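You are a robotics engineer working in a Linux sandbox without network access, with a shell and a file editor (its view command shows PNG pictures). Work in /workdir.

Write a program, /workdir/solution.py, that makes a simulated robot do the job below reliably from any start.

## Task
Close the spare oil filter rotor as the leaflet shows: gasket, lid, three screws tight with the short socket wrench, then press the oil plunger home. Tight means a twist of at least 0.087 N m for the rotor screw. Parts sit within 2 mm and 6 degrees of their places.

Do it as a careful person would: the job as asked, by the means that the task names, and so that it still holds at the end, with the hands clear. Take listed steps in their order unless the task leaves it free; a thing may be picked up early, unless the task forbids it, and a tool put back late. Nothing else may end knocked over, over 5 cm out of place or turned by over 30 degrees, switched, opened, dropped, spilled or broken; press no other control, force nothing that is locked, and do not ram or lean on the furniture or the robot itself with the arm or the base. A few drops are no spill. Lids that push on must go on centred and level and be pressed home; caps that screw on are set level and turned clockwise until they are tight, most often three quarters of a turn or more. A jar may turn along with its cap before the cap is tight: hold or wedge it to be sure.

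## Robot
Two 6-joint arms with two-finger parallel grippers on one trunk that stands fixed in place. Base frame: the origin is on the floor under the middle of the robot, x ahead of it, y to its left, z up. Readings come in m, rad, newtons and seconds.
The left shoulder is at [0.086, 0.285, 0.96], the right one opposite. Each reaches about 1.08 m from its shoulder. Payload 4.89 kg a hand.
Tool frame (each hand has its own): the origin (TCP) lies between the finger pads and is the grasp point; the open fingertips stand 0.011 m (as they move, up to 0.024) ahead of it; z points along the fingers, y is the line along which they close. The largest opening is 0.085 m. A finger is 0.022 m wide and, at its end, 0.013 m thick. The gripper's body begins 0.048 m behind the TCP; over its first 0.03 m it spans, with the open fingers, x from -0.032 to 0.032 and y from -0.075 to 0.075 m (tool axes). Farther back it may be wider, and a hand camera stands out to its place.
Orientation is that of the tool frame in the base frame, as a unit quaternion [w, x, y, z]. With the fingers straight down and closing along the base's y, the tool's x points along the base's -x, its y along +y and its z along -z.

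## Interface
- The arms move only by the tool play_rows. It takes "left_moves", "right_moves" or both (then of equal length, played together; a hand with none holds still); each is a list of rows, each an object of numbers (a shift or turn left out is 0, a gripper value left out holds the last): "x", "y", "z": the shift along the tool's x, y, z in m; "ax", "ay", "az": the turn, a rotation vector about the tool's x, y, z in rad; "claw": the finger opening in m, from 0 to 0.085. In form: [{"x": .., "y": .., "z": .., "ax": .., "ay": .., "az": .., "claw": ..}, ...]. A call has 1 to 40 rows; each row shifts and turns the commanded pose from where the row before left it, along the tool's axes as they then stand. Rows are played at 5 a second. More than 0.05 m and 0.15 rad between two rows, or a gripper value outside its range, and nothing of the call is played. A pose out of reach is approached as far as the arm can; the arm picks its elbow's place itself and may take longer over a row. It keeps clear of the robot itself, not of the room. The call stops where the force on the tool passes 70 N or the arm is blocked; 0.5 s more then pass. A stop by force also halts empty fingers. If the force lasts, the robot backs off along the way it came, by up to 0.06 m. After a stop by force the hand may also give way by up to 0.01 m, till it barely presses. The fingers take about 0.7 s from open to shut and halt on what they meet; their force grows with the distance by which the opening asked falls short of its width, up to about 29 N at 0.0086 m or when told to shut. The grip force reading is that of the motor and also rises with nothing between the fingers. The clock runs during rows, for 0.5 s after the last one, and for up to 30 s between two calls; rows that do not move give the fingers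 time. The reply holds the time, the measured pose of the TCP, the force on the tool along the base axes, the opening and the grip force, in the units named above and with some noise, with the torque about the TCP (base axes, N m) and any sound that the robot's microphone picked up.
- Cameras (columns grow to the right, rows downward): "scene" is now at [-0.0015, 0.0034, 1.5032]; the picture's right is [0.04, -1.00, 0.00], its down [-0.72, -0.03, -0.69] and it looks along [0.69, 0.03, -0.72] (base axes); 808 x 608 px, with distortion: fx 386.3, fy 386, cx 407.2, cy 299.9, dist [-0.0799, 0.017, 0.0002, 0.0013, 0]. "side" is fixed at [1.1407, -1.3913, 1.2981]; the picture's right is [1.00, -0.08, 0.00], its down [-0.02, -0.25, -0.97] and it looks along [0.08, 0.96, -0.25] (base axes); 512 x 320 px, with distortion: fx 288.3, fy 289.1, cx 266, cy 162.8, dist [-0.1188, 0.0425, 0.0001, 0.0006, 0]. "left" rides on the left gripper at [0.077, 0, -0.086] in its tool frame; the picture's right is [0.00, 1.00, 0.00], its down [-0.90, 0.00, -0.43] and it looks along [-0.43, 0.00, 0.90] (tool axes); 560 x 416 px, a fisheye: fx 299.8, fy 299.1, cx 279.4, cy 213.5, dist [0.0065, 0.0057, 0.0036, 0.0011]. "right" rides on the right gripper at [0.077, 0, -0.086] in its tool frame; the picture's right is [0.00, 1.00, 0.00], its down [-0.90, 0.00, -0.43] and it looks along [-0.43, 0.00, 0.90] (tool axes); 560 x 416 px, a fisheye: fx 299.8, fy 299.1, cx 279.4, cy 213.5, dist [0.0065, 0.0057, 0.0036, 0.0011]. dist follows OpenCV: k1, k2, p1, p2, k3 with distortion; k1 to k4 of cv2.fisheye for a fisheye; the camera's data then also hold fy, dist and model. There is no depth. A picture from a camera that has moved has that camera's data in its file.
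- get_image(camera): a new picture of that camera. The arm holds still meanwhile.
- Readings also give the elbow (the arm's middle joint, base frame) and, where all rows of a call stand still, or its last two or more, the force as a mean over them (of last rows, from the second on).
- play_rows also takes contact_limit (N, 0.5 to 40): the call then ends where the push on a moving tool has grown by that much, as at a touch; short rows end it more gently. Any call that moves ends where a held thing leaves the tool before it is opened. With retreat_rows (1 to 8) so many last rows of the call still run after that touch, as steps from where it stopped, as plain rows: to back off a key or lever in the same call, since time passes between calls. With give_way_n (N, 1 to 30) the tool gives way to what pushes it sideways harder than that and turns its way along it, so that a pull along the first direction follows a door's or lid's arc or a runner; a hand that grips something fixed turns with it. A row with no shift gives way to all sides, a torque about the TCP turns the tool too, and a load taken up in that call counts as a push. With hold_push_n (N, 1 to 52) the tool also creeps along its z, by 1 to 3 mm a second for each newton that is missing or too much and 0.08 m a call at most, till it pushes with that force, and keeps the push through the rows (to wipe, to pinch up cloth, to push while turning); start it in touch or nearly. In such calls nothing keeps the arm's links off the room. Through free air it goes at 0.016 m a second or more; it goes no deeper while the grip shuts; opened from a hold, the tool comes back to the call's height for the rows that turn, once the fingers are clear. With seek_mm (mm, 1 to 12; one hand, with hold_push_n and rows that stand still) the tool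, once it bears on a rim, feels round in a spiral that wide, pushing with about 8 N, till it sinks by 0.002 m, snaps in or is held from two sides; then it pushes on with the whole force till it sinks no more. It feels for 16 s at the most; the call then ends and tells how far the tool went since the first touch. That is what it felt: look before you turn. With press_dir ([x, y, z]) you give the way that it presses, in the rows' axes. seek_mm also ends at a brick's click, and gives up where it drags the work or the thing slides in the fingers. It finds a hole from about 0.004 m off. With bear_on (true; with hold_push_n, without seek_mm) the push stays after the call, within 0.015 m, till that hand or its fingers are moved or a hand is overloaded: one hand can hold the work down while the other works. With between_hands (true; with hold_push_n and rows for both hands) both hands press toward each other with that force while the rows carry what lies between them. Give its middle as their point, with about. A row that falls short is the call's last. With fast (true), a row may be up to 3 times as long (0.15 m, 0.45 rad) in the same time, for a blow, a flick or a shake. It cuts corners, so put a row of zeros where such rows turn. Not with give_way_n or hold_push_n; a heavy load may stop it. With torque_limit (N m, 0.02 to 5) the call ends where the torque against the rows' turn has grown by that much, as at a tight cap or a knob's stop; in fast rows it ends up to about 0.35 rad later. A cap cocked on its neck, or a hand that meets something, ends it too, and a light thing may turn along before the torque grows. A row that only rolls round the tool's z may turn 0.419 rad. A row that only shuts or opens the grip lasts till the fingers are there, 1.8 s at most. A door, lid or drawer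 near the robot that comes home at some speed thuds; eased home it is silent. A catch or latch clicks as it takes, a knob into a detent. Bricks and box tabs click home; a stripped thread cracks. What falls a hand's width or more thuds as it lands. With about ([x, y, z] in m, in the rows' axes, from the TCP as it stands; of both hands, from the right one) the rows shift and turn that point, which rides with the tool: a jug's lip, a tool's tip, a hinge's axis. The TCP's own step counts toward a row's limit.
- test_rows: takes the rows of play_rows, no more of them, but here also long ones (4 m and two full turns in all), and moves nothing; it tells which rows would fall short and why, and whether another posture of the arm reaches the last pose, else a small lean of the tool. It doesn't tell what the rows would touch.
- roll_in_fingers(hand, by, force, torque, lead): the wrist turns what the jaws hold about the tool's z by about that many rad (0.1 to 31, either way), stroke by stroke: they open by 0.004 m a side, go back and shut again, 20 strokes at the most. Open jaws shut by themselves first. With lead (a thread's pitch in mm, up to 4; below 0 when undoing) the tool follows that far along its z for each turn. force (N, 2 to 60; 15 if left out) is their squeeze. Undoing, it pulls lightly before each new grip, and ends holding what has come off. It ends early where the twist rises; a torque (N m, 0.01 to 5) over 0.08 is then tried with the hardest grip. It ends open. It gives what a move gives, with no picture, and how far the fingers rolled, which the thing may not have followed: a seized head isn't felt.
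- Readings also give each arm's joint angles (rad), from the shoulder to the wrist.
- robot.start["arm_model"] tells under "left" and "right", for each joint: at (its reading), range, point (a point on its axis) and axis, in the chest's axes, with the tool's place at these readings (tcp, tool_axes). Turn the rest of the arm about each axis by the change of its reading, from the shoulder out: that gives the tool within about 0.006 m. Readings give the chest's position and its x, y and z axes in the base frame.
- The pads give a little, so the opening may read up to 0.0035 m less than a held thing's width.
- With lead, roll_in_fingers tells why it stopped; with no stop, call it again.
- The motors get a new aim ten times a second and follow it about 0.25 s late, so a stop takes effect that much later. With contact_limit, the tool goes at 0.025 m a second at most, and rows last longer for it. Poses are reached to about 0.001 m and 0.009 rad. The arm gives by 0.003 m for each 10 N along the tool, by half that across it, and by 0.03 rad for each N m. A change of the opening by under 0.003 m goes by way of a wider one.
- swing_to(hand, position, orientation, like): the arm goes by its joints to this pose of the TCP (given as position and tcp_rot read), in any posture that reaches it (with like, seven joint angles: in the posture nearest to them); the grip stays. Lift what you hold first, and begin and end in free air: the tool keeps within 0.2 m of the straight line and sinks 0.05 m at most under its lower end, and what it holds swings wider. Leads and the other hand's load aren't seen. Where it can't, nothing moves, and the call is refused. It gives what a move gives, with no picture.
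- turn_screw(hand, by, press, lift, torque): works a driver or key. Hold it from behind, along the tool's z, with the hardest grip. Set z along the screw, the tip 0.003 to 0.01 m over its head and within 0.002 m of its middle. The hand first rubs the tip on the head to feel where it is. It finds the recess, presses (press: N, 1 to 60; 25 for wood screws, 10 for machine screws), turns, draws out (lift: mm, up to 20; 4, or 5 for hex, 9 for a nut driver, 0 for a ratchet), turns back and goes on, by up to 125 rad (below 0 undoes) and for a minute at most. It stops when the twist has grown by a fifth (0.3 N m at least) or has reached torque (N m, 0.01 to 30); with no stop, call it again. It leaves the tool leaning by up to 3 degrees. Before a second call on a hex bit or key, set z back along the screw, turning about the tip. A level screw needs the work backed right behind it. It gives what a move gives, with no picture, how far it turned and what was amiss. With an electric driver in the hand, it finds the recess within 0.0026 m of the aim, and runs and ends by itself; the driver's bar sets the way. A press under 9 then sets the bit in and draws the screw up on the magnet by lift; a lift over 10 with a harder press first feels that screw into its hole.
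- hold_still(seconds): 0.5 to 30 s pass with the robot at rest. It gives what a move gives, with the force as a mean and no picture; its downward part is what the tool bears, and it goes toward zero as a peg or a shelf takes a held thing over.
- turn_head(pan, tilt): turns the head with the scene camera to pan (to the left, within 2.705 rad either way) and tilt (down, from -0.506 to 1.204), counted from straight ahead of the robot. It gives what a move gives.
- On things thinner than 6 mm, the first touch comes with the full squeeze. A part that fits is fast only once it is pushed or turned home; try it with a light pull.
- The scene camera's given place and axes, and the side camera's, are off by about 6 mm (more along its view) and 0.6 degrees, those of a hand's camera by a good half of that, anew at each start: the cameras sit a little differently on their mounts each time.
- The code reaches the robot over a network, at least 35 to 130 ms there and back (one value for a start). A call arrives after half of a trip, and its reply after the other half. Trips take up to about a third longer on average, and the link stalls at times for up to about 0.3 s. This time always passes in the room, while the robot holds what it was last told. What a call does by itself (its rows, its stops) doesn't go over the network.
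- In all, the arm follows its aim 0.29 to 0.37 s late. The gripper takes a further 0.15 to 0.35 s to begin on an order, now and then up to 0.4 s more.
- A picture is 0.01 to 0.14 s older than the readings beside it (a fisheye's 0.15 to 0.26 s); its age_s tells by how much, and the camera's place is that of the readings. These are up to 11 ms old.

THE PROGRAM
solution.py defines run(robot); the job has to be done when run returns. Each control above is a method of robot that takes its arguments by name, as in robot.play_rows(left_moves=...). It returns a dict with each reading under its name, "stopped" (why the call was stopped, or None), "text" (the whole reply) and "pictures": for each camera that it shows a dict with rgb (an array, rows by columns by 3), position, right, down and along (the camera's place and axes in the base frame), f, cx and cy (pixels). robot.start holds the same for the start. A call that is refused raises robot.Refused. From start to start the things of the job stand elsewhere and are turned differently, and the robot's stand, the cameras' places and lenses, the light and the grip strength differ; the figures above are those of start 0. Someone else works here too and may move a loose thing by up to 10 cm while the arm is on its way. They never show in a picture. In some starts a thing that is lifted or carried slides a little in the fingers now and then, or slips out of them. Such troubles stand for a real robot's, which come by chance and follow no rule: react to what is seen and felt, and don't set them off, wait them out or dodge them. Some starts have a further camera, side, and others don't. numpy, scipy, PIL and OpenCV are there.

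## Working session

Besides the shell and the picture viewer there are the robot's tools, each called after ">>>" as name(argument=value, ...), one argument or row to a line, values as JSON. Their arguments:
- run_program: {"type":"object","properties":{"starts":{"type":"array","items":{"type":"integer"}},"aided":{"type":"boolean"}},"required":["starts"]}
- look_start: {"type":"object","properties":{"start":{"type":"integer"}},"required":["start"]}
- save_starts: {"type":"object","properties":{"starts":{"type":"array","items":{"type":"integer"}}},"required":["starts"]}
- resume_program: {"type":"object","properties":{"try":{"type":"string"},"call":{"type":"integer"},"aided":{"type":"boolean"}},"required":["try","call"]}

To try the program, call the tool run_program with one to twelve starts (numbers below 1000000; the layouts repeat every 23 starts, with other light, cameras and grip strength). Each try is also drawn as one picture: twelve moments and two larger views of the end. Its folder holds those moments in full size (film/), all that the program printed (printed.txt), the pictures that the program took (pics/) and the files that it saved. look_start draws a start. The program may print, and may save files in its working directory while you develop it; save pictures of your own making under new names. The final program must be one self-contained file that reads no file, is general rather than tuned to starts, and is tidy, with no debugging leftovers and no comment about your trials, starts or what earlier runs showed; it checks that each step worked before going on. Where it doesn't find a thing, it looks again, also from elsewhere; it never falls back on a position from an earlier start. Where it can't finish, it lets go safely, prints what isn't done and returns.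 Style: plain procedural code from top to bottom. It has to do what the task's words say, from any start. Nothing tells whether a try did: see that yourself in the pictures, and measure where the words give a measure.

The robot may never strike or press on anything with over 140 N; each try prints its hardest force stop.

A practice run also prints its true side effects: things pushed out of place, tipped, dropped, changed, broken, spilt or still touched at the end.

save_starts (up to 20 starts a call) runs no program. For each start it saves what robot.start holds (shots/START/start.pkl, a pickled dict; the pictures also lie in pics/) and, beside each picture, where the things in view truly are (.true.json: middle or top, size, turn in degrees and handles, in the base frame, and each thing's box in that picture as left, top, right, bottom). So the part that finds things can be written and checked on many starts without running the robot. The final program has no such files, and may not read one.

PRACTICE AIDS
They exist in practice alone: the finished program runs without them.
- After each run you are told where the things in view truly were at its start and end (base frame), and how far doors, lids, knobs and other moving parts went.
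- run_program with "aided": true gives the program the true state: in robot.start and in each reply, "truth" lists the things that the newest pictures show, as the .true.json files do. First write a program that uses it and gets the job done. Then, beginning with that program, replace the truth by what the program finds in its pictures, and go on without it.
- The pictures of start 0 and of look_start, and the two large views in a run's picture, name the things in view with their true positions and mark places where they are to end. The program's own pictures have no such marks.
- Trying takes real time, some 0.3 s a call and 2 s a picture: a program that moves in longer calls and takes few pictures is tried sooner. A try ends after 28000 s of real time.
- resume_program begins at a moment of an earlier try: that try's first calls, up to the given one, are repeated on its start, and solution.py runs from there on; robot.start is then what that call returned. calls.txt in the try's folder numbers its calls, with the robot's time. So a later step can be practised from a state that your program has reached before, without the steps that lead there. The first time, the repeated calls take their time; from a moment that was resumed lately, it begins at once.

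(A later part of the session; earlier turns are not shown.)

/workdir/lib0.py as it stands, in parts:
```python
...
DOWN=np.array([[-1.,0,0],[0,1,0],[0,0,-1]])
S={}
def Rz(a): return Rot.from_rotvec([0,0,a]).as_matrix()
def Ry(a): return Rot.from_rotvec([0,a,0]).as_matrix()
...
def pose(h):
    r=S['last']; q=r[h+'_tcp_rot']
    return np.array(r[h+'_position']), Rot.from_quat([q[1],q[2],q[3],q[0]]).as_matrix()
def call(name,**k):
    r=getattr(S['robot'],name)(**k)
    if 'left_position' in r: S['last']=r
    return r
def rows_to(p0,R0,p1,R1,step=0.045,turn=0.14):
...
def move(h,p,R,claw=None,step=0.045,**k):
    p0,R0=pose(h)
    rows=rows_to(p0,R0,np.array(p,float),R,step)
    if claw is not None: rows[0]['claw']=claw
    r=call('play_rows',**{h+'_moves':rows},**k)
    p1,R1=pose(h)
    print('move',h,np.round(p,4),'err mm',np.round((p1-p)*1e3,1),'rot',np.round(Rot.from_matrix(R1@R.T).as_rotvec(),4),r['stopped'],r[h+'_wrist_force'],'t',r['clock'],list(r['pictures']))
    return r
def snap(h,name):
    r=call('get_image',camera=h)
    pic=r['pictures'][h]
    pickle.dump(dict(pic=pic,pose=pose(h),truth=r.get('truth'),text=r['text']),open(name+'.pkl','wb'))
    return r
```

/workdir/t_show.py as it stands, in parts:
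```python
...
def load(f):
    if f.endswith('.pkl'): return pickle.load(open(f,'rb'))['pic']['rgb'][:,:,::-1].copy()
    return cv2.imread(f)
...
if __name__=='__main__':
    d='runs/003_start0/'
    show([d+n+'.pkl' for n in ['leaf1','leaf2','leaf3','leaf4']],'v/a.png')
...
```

View /workdir/v/a.png

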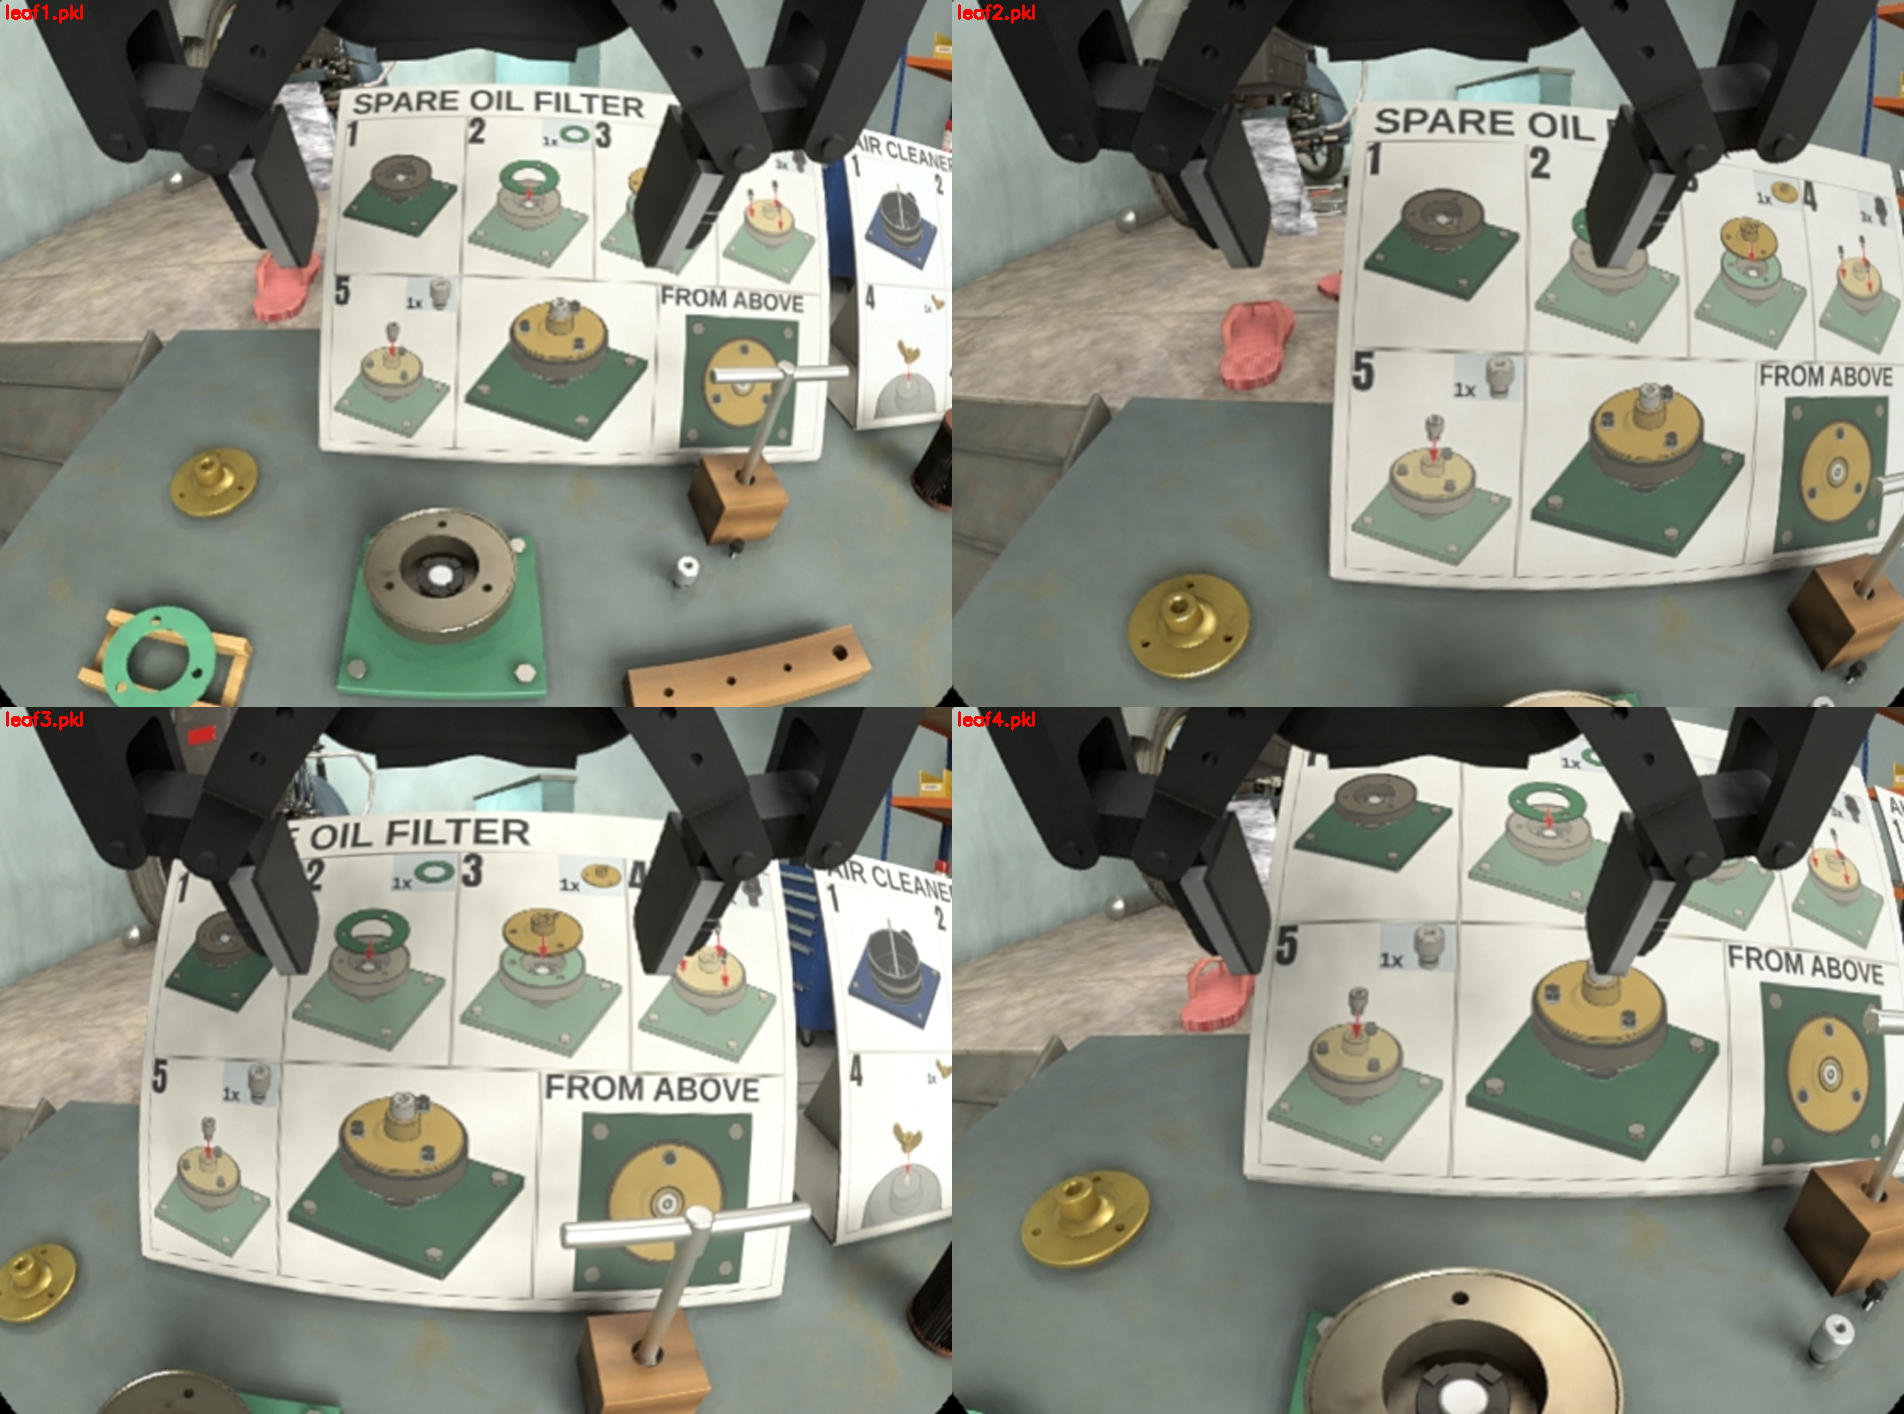

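View /workdir/v/b.png

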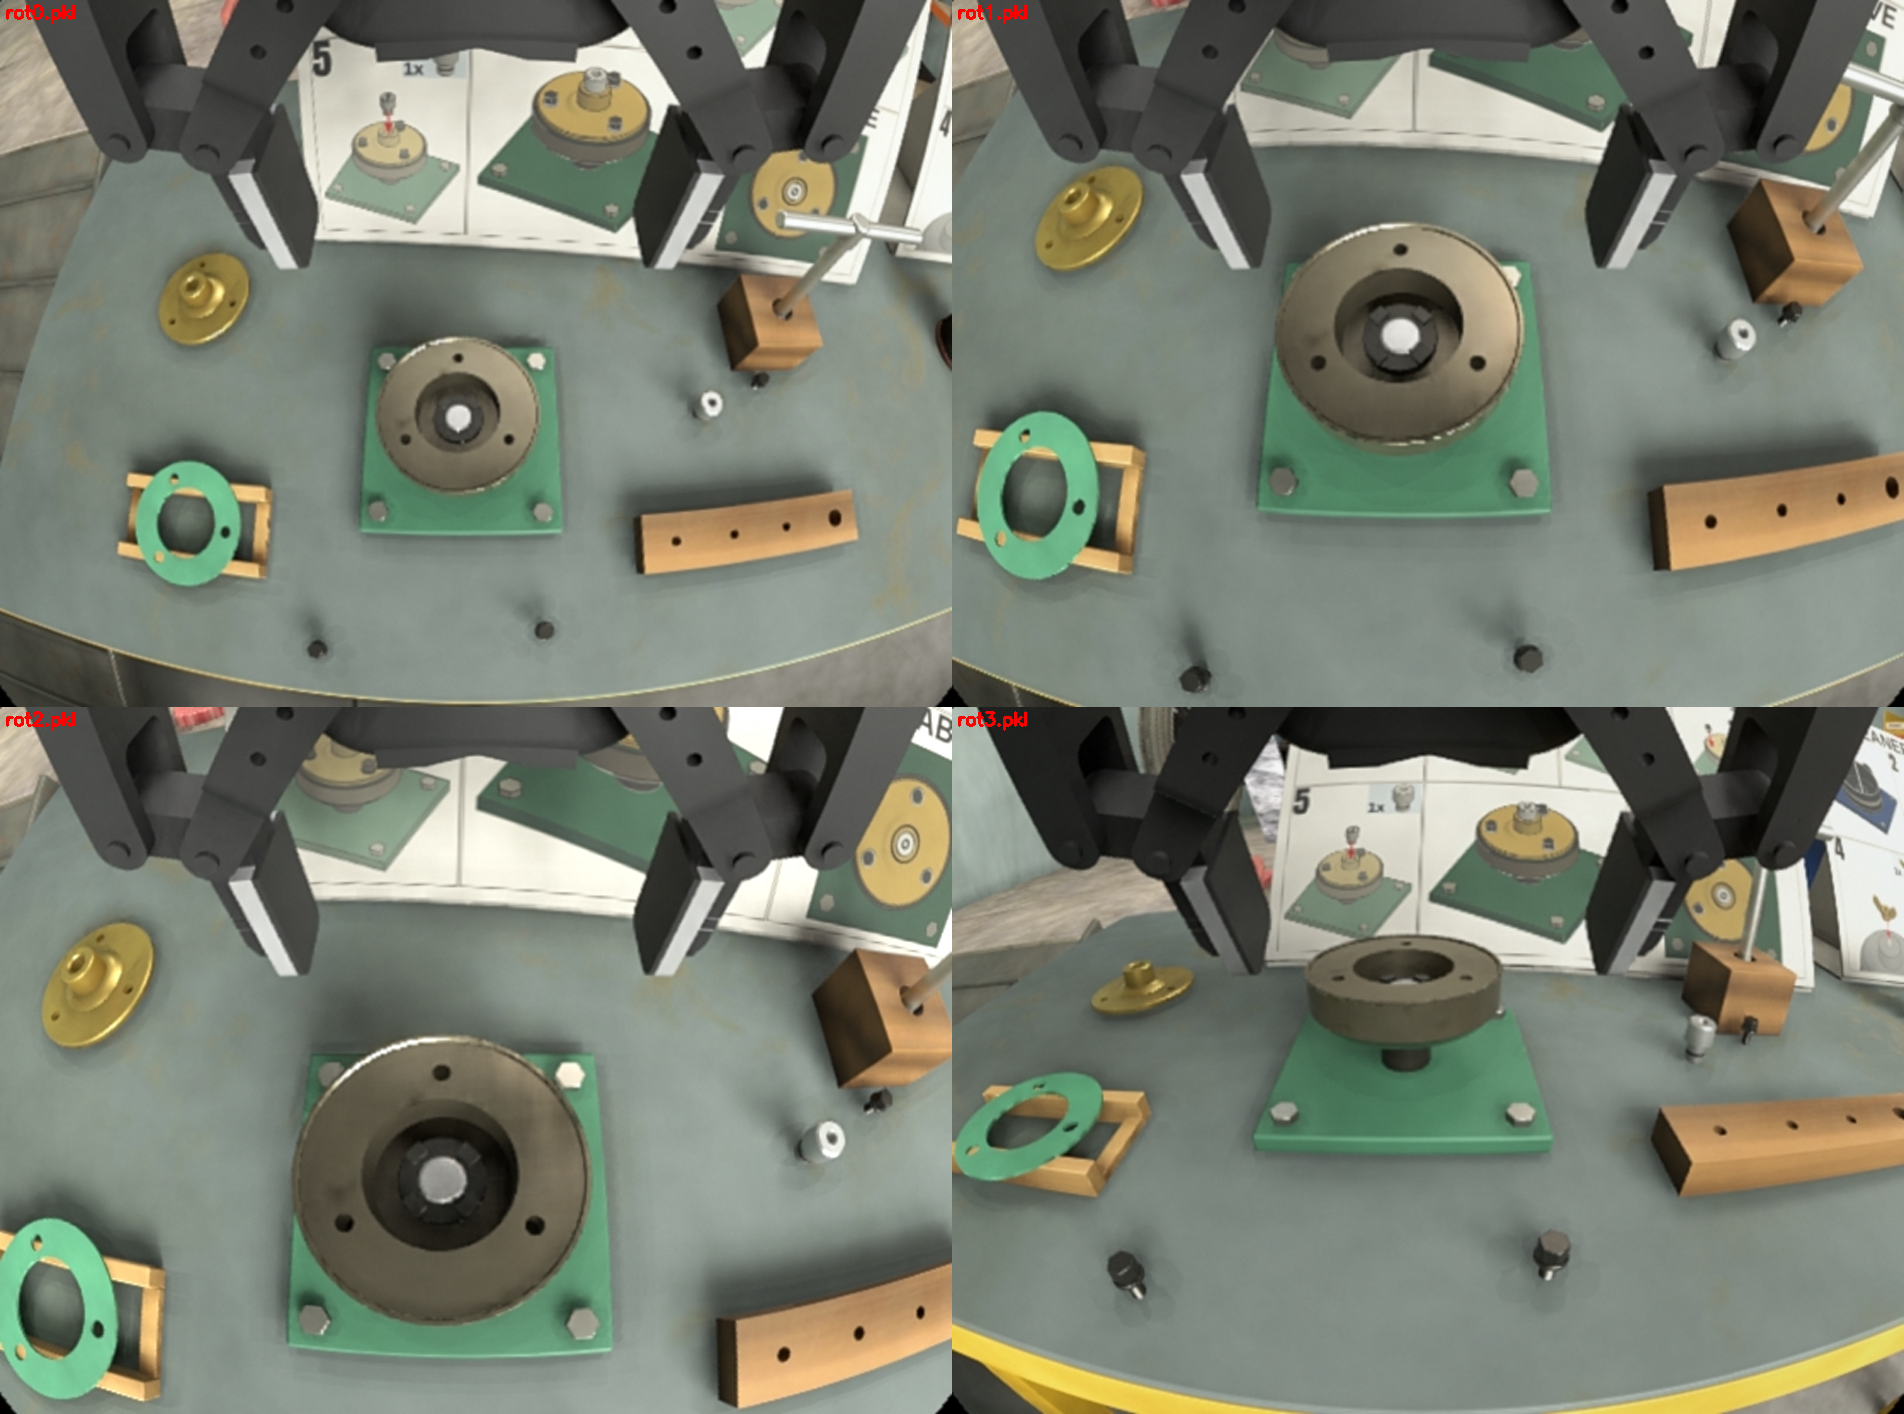

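View /workdir/v/c.png

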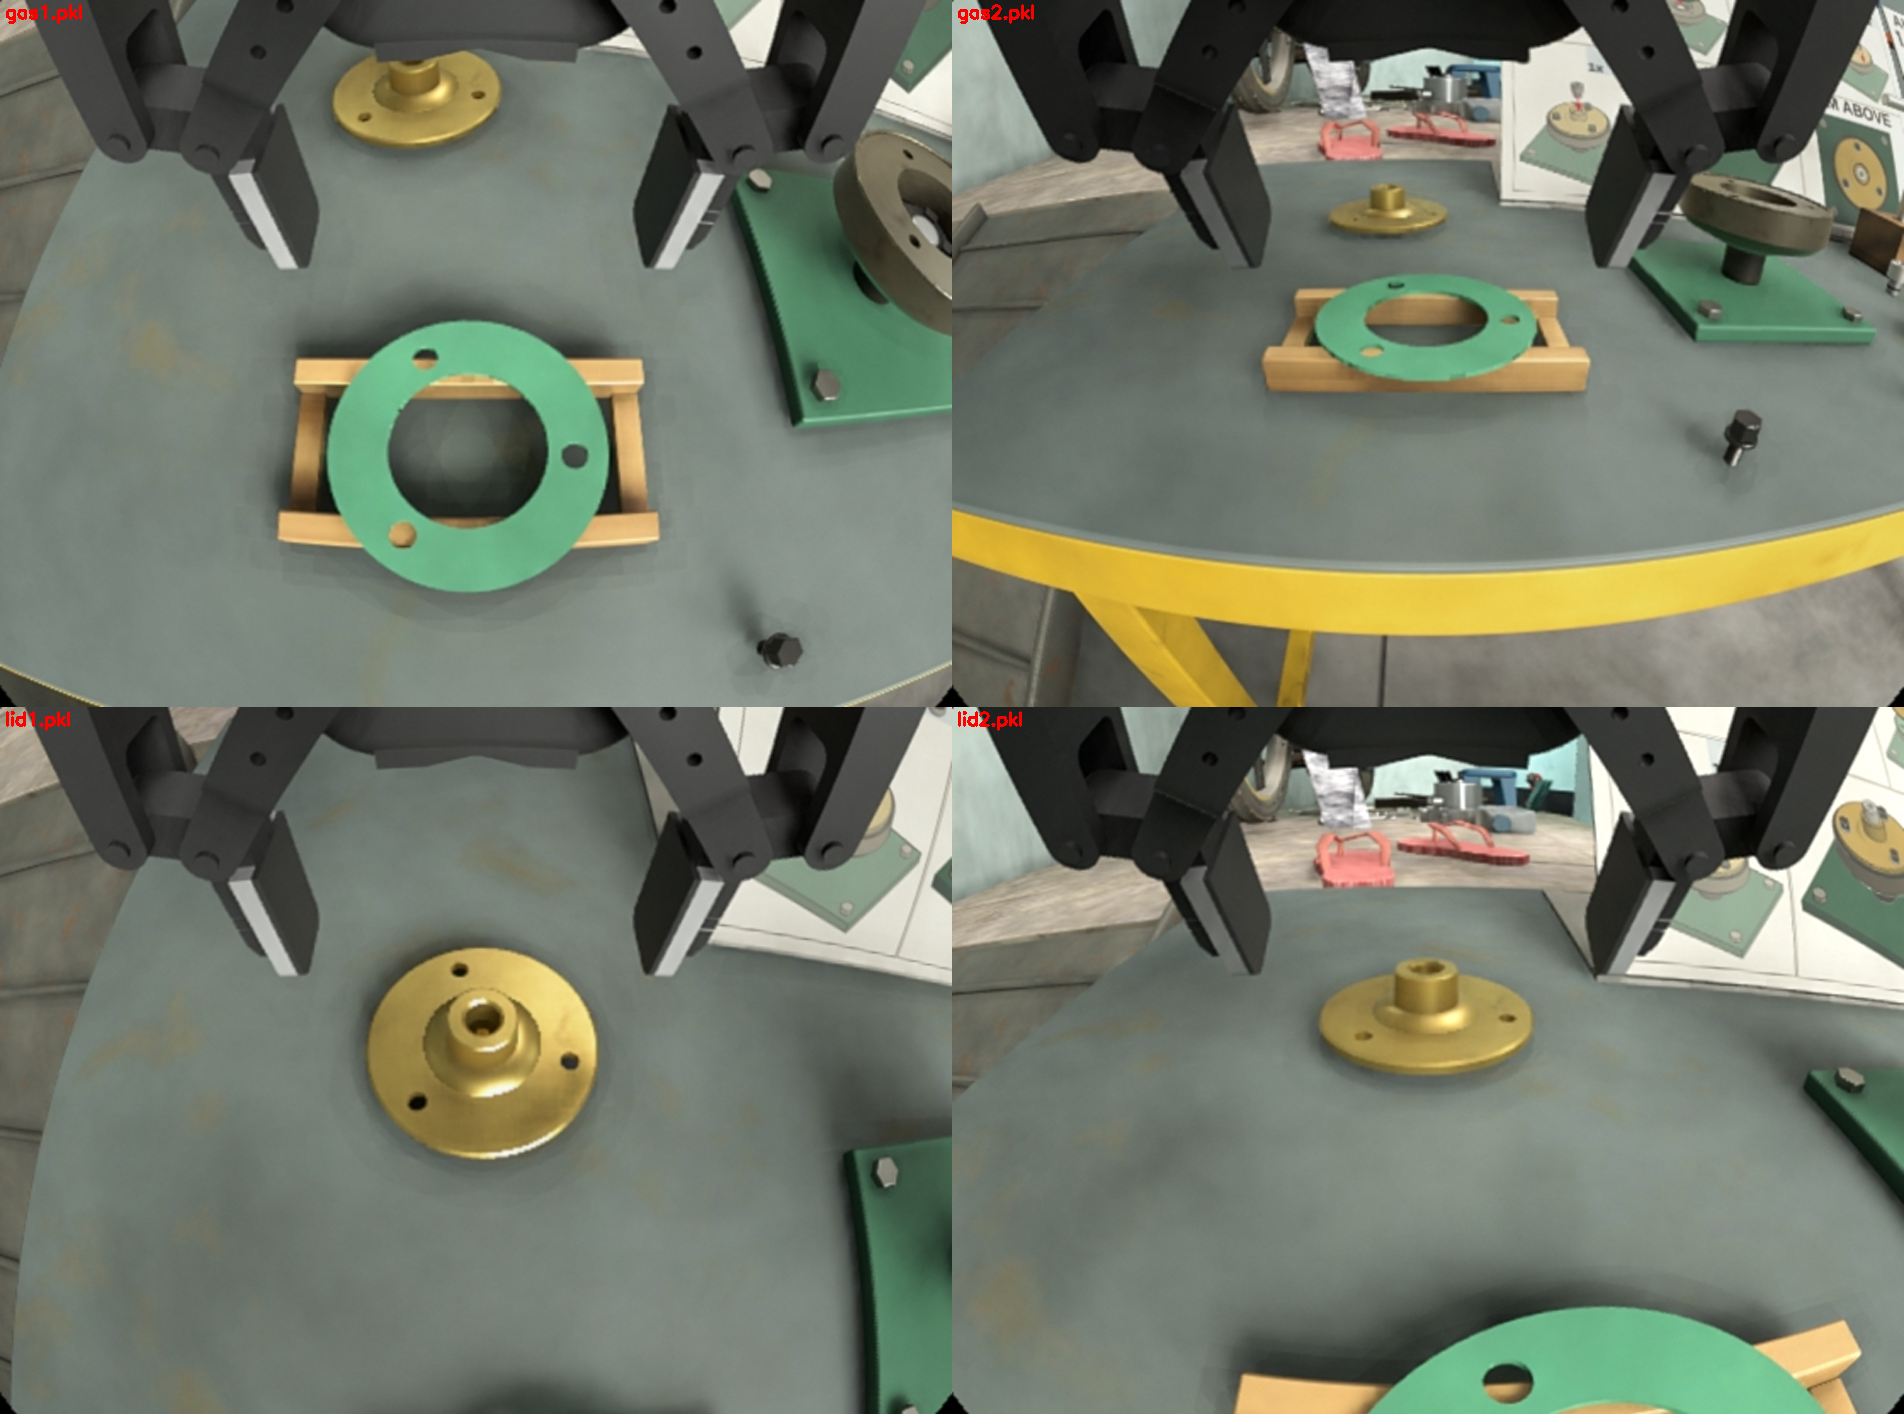

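View /workdir/v/d.png

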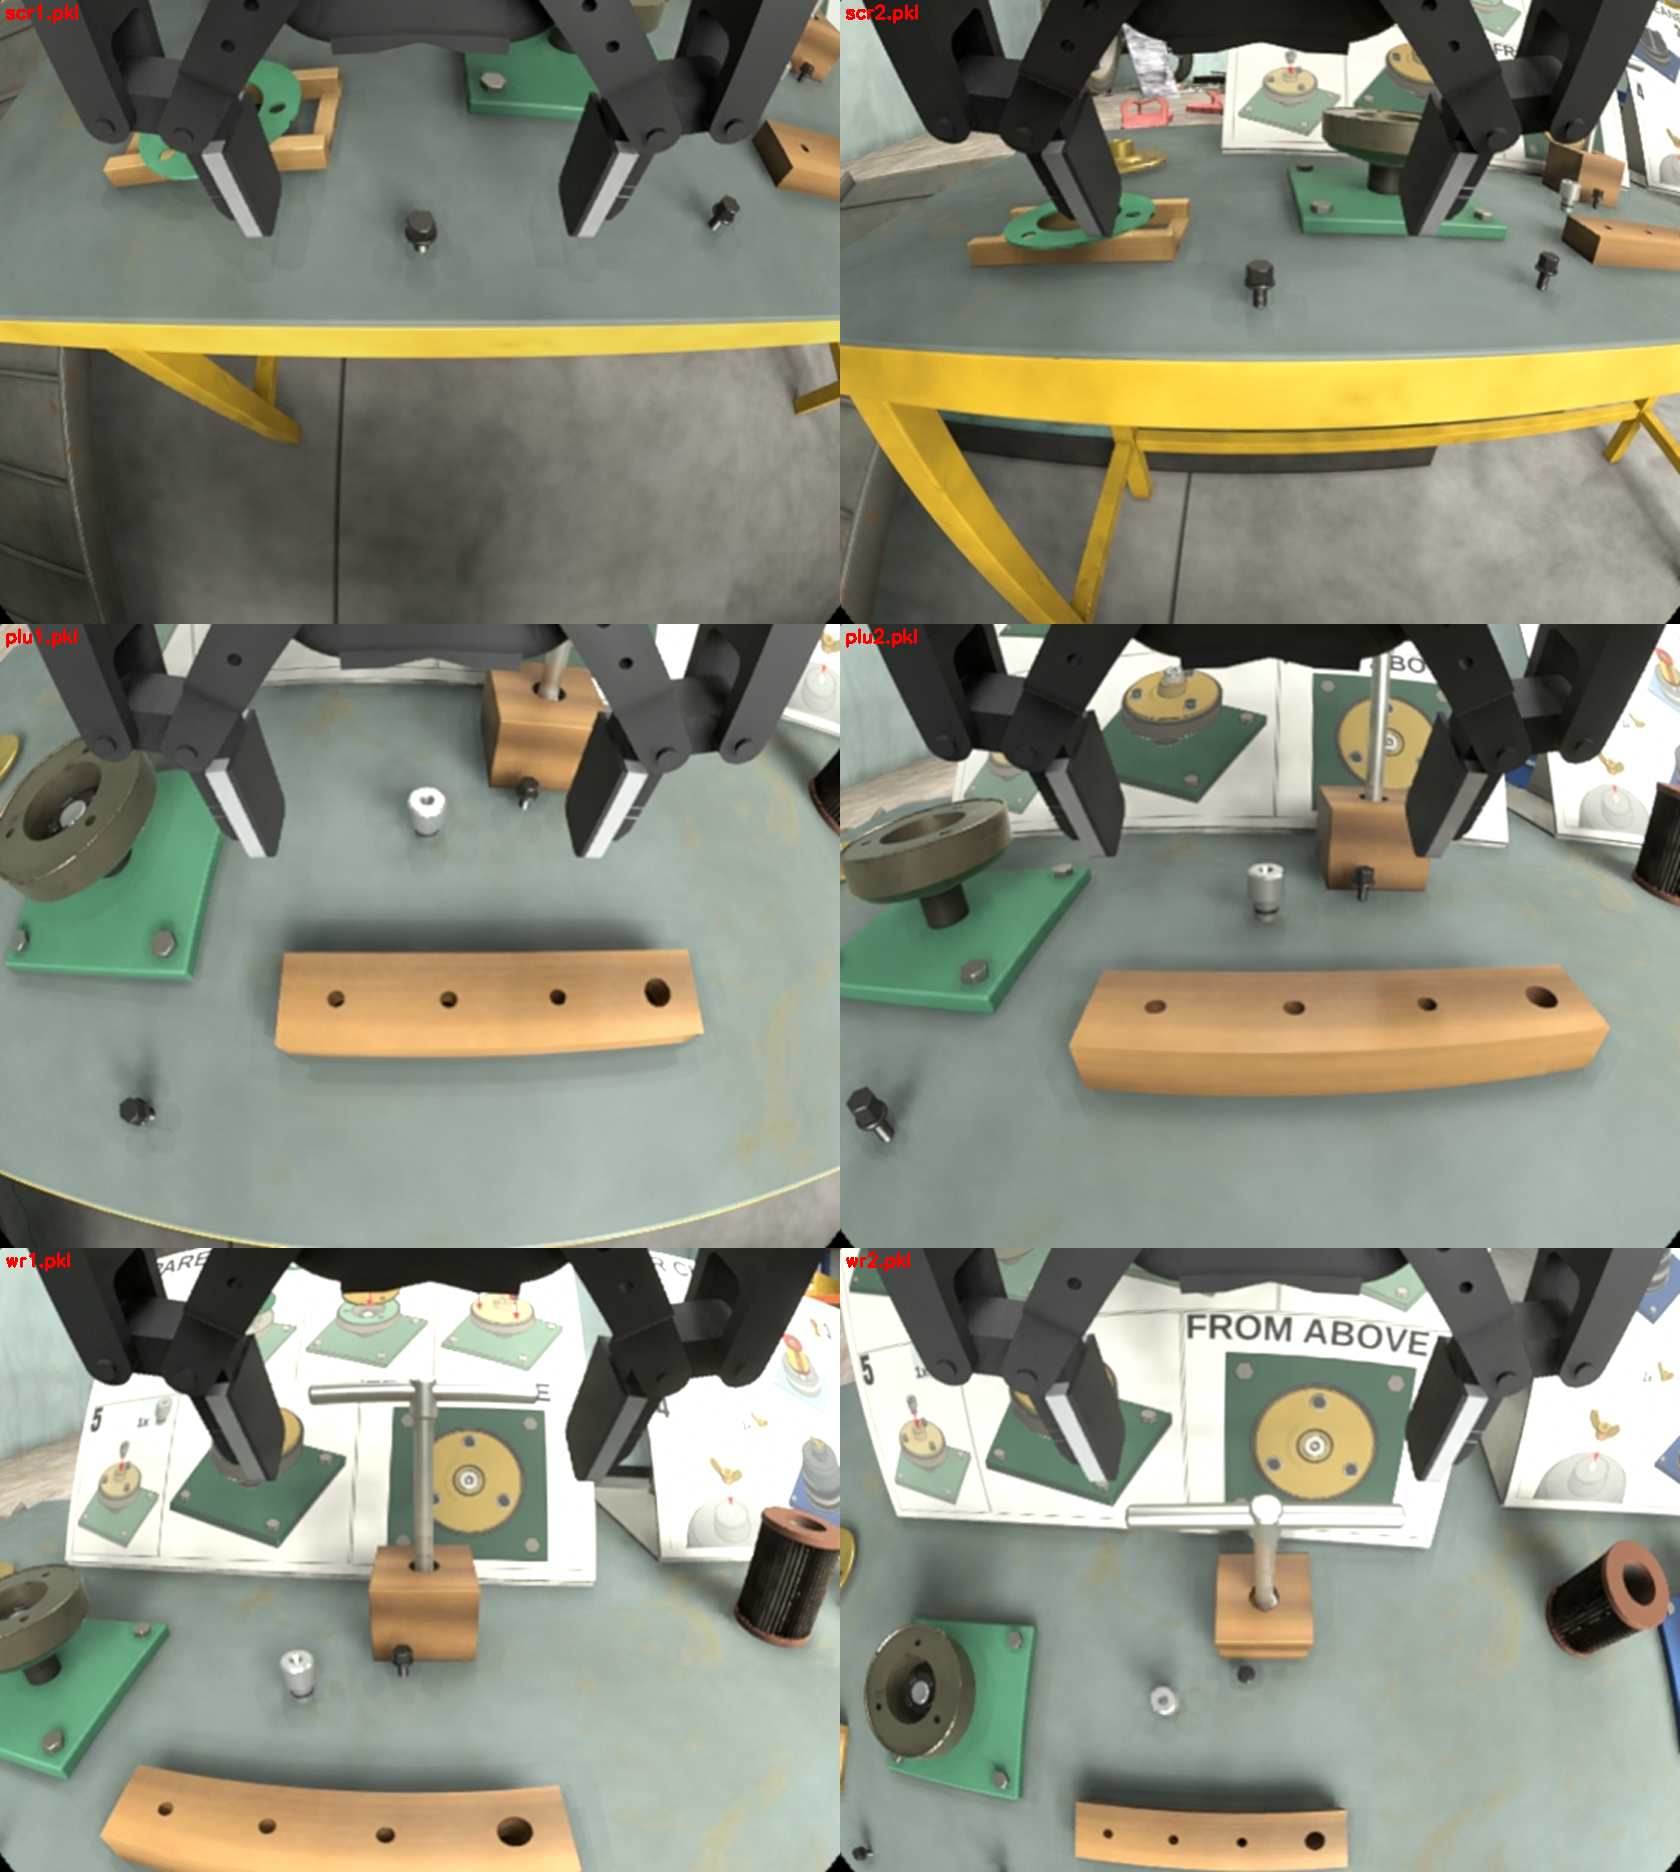

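```bash
cd /workdir; cat > cam.py <<'E'
import numpy as np, cv2, pickle
from scipy.spatial.transform import Rotation as Rot
def axes(pic): 
    A=np.stack([pic['right'],pic['down'],pic['along']],1)
    u,_,vt=np.linalg.svd(A); return u@vt
def campose(pic,cal=None):
    A=axes(pic); p=np.array(pic['position'],float)
    if cal is not None:
        p=p+A@cal[:3]; A=A@Rot.from_rotvec(cal[3:6]).as_matrix()
    return p,A
def project(pic,P,cal=None):
    p,A=campose(pic,cal)
    q=(np.asarray(P,float)-p)@A
    r=np.hypot(q[...,0],q[...,1]); th=np.arctan2(r,q[...,2]); k=pic['dist']; t2=th*th
    td=th*(1+t2*(k[0]+t2*(k[1]+t2*(k[2]+t2*k[3])))); s=td/np.maximum(r,1e-12)
    if cal is not None and len(cal)>6:
        return np.stack([pic['cx']+cal[7]+pic['f']*(1+cal[6])*s*q[...,0],pic['cy']+cal[8]+pic['fy']*(1+cal[6])*s*q[...,1]],-1)
    return np.stack([pic['cx']+pic['f']*s*q[...,0],pic['cy']+pic['fy']*s*q[...,1]],-1)
def rays(pic,uv,cal=None):
    p,A=campose(pic,cal); uv=np.asarray(uv,float)
    x=(uv[...,0]-pic['cx'])/pic['f']; y=(uv[...,1]-pic['cy'])/pic['fy']; td=np.hypot(x,y); th=td.copy(); k=pic['dist']
    for _ in range(8):
        t2=th*th; th=td/(1+t2*(k[0]+t2*(k[1]+t2*(k[2]+t2*k[3]))))
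    s=np.sin(th)/np.maximum(td,1e-12)
    return p,np.stack([x*s,y*s,np.cos(th)],-1)@A.T
def onplane(pic,uv,z,cal=None):
    p,d=rays(pic,uv,cal); return p+d*((z-p[2])/d[...,2])[...,None]
def ortho(pic,c,half,res,cal=None):
    n=int(round(2*half/res))+1; g=np.linspace(-half,half,n)
    X,Y=np.meshgrid(c[0]-g,c[1]-g,indexing='ij')
    uv=project(pic,np.stack([X,Y,np.full_like(X,c[2])],-1),cal).astype(np.float32)
    return cv2.remap(pic['rgb'],uv[...,0],uv[...,1],cv2.INTER_CUBIC)
def L(f): return pickle.load(open(f,'rb'))
E
cat > t_tri.py <<'E'
from cam import *
from scipy.optimize import least_squares
d='runs/003_start0/'
def raw(u,v,ox,oy,s=1.7): return np.array([559-((u-ox+.5)/s-.5),415-((v-oy+.5)/s-.5)])
obs={'rot0':dict(a=raw(458,357.5,0,0),b=raw(405.5,439.5,0,0),c=raw(509,439.5,0,0),k1=raw(363,530,0,0),k2=raw(562,531,0,0),b1=raw(377.5,511,0,0),b2=raw(543,512,0,0)),
 'rot1':dict(a=raw(1400,249,952,0),b=raw(1318.5,362.5,952,0),c=raw(1477.5,363,952,0),k1=raw(1260,510,952,0),k2=raw(1550,512,952,0),b1=raw(1282,481,952,0),b2=raw(1524,483,952,0)),
 'rot2':dict(a=raw(442,1072.5,0,707),b=raw(344,1223,0,707),c=raw(535,1225,0,707),k1=raw(289,1345,0,707),k2=raw(611,1350,0,707),b1=raw(314,1320,0,707),b2=raw(583,1323,0,707)),
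 'rot3':dict(a=raw(1406,943.5,952,707),b=raw(1339,978,952,707),c=raw(1466,977.5,952,707),k1=raw(1255,1136,952,707),k2=raw(1551,1137,952,707),b1=raw(1283,1110,952,707),b2=raw(1521,1111,952,707)),
 'leaf1':dict(a=raw(442,524,0,0),b=raw(389,585,0,0),c=raw(487,588,0,0),b1=raw(357,668,0,0),b2=raw(525,673,0,0))}
keys=['a','b','c','k1','k2','b1','b2']
pics={n:L(d+n+'.pkl')['pic'] for n in obs}
def res(x):
    r=[project(pics[n],x[6+3*keys.index(k):9+3*keys.index(k)],x[:6])-uv for n in obs for k,uv in obs[n].items()]
    return np.concatenate(r+[x[:3]/0.003*.4,x[3:6]/0.006*.4])
s=least_squares(res,np.r_[np.zeros(6),np.tile([.73,.05,.78],len(keys))],x_scale=0.001)
print(s.x[:6],np.sqrt(np.mean(s.fun**2)))
P=s.x[6:].reshape(-1,3); print(P); c=P[:3].mean(0); print(c,np.linalg.norm(P[:3]-c,axis=1))
cal=s.x[:6]; np.save('cal0.npy',cal)
ims=[ortho(pics['rot2'],c,0.05,0.000125,cal),ortho(L(d+'gas1.pkl')['pic'],[.675,.23,.7535],0.05,0.000125,cal),ortho(L(d+'lid1.pkl')['pic'],[.83,.254,.747],0.05,0.000125,cal),ortho(pics['rot1'],c,0.05,0.000125,cal)]
cv2.imwrite('v/a.png',np.vstack([np.hstack(ims[:2]),np.hstack(ims[2:])])[:,:,::-1])
E
python3 t_tri.py
```

```text
[-5.12819001e-05 -1.08484104e-03 -8.46316493e-03 -2.63122466e-03
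  3.57214222e-03  4.64852446e-03] 0.3155750771232967
[[0.7622835  0.07118253 0.79109999]
 [0.71976905 0.09541584 0.79163589]
 [0.7198421  0.04680024 0.79111068]
 [0.67911329 0.12473953 0.74702327]
 [0.67912401 0.01709363 0.74682426]
 [0.68965228 0.11529197 0.75136583]
 [0.68974803 0.02718871 0.75076716]]
[0.73396489 0.07113287 0.79128219] [0.02831925 0.02813022 0.02813467]
```

View /workdir/v/a.png

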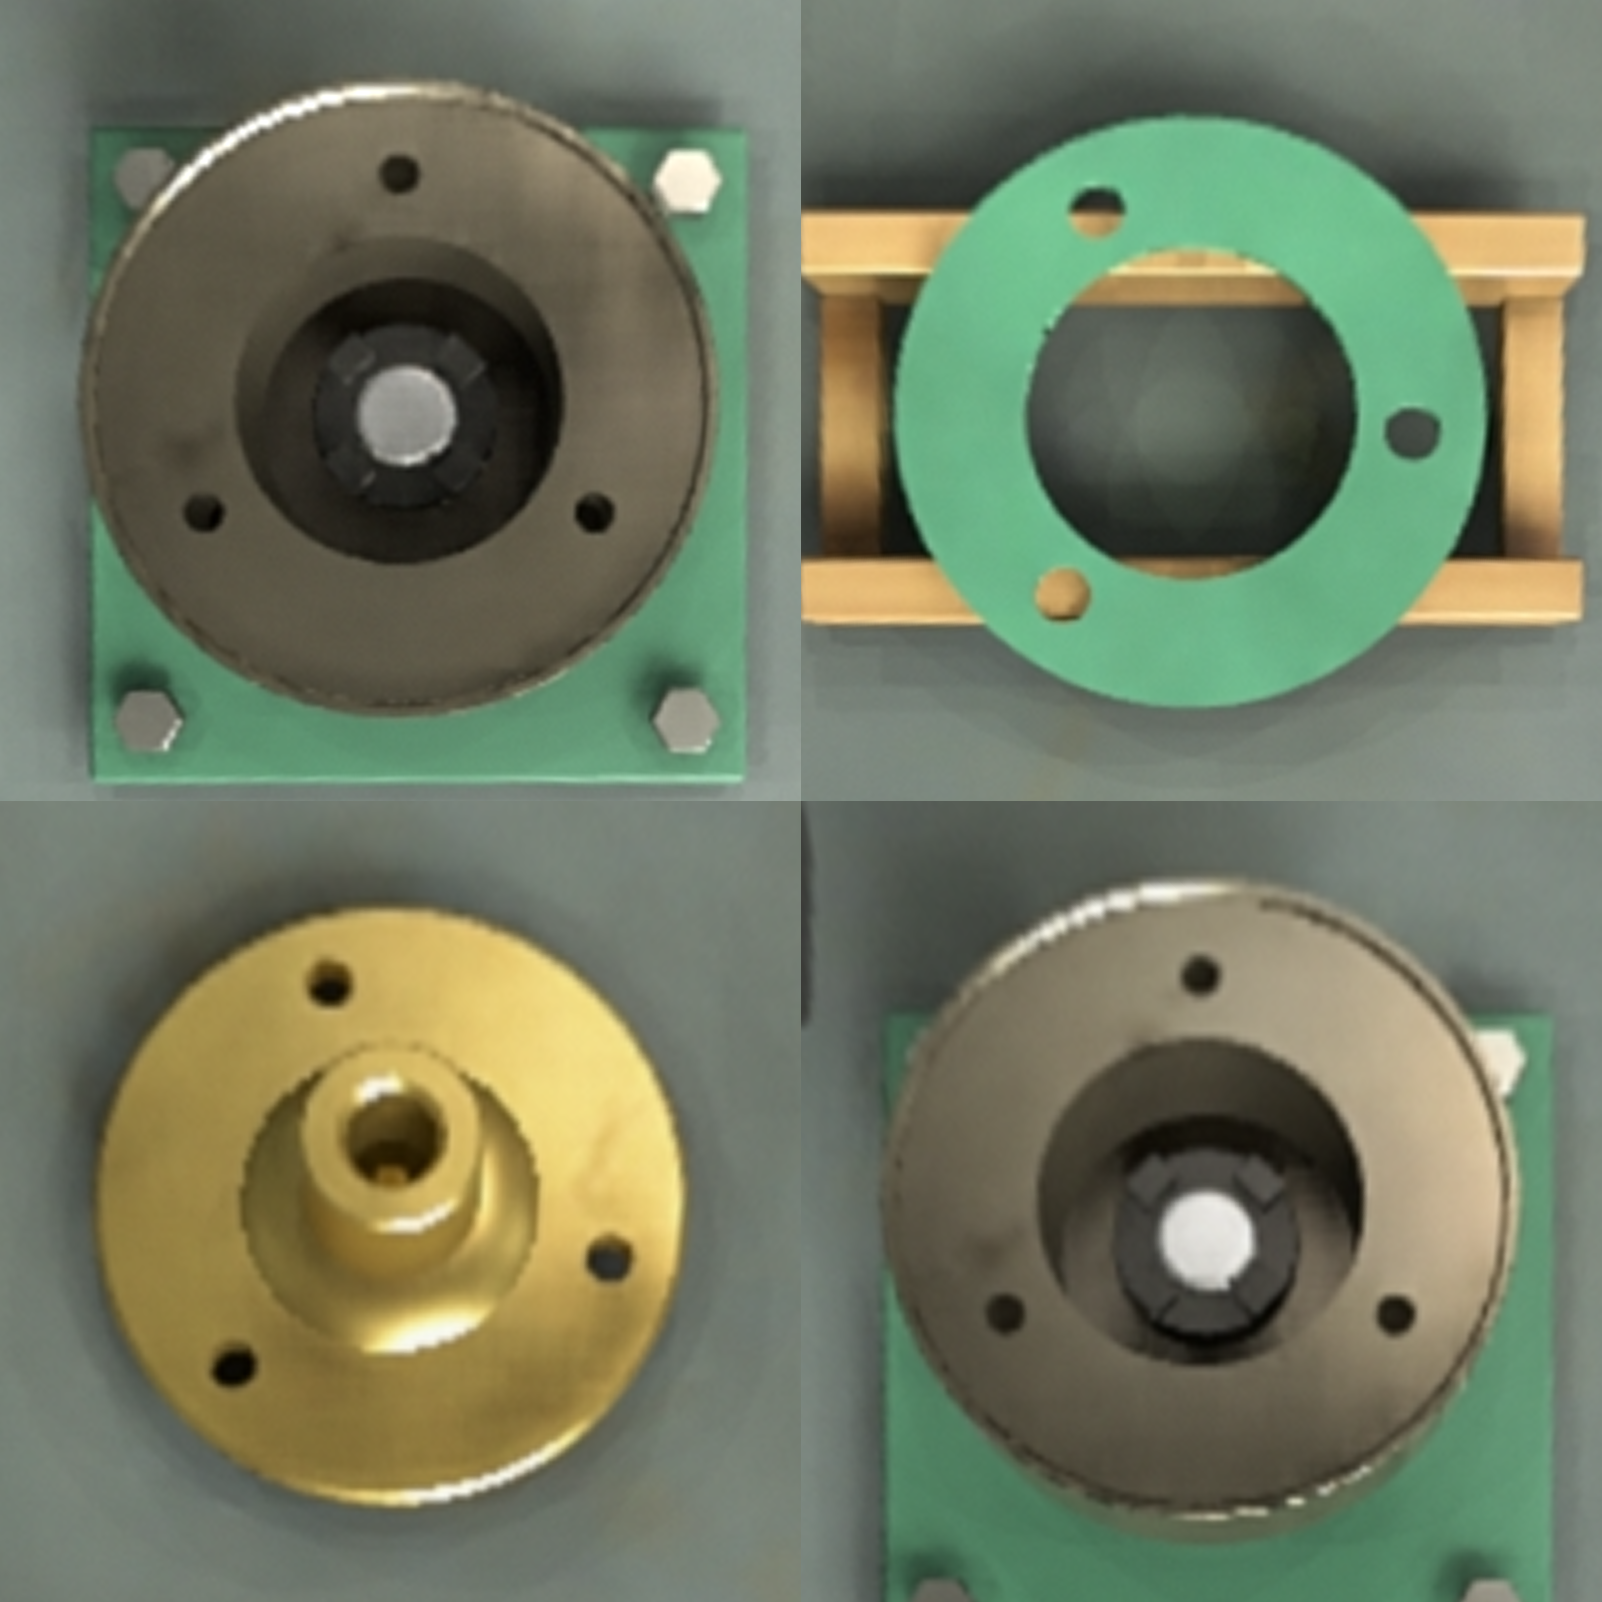

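```bash
cd /workdir; cat lib0.py > solution.py; cat >> solution.py <<'E'
def err(h,p,R,tag):
    p1,R1=pose(h); print('   ',tag,np.round((p1-p)*1e3,1),np.round(Rot.from_matrix(R1@R.T).as_rotvec(),4),S['last'][h+'_wrist_force'],S['last']['clock'])
def fine(h,p,R,n=3):
    p=np.array(p)
    move(h,p,R)
    call('hold_still',seconds=0.5); err(h,p,R,'hold')
    for i in range(n):
        p0,R0=pose(h); rows=rows_to(p0,R0,p,R)+[{},{}]
        call('play_rows',**{h+'_moves':rows}); err(h,p,R,'corr')
    call('hold_still',seconds=0.5); err(h,p,R,'hold')
def view(h,p,R,name):
    move(h,p,R); call('hold_still',seconds=0.5); snap(h,name)
def run(robot):
    S['robot']=robot; S['last']=robot.start
    move('right',[0.55,-0.35,1.05],DOWN)
    c=np.array([0.735,0.07,0.792])
    fine('left',[0.70,0.07,0.95],DOWN)
    fine('left',[0.76,0.07,0.85],DOWN)
    fine('left',[0.76,0.072,0.845],DOWN)
    fine('left',[0.758,0.072,0.845],DOWN)
    i=0
    for yaw,tilt,off in [(0,0,[0.03,0,0.05]),(0,0,[0.06,0.04,0.03]),(0,0,[0.0,-0.0,0.02]),(0,-.5,[0.02,0.0,0.05]),(1.0,0,[0.03,0,0.05]),(1.57,0,[0.03,0.03,0.06]),(1.57,-.4,[0.03,-0.03,0.06]),(0,0,[0.03,0,0.15]),(-1.0,0,[0.03,0,0.12]),(-1.57,0,[0.03,0,0.12]),(0,0,[0.03,0,0.12]),(0,0.3,[0.01,0,0.04])]:
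        R=Rz(yaw)@Ry(tilt)@DOWN
        view('left',c+R@np.array([off[0]*1.0-0.02,off[1],-off[2]-0.01]),R,f'cal{i}'); i+=1
    move('left',[0.70,0.07,0.95],DOWN)
    view('left',[0.76,0.254,0.79],Ry(-1.0)@DOWN,'lidside')
    move('left',[0.65,0.25,0.9],DOWN)
    for w in (0.074,0.04,0.019,0.008,0.0):
        r=call('play_rows',left_moves=[{'claw':w}]); print(w,r['left_gripper_width'],r['left_grasp_force'],r['clock']); snap('left',f'w{int(w*1000)}')
    move('left',[0.65,0.35,0.79],DOWN)
    for w in (0.0,0.04,0.074,0.085):
        call('play_rows',left_moves=[{'claw':w}])
        r=call('play_rows',left_moves=[{'z':0.004}]*12,contact_limit=3); print(r['text'])
        r=call('hold_still',seconds=0.5); print(w,r['left_position'],r['left_wrist_force'])
        r=call('play_rows',left_moves=[{'z':-0.02}]); print(r['left_position'])
E
```

```text
(no output)
```

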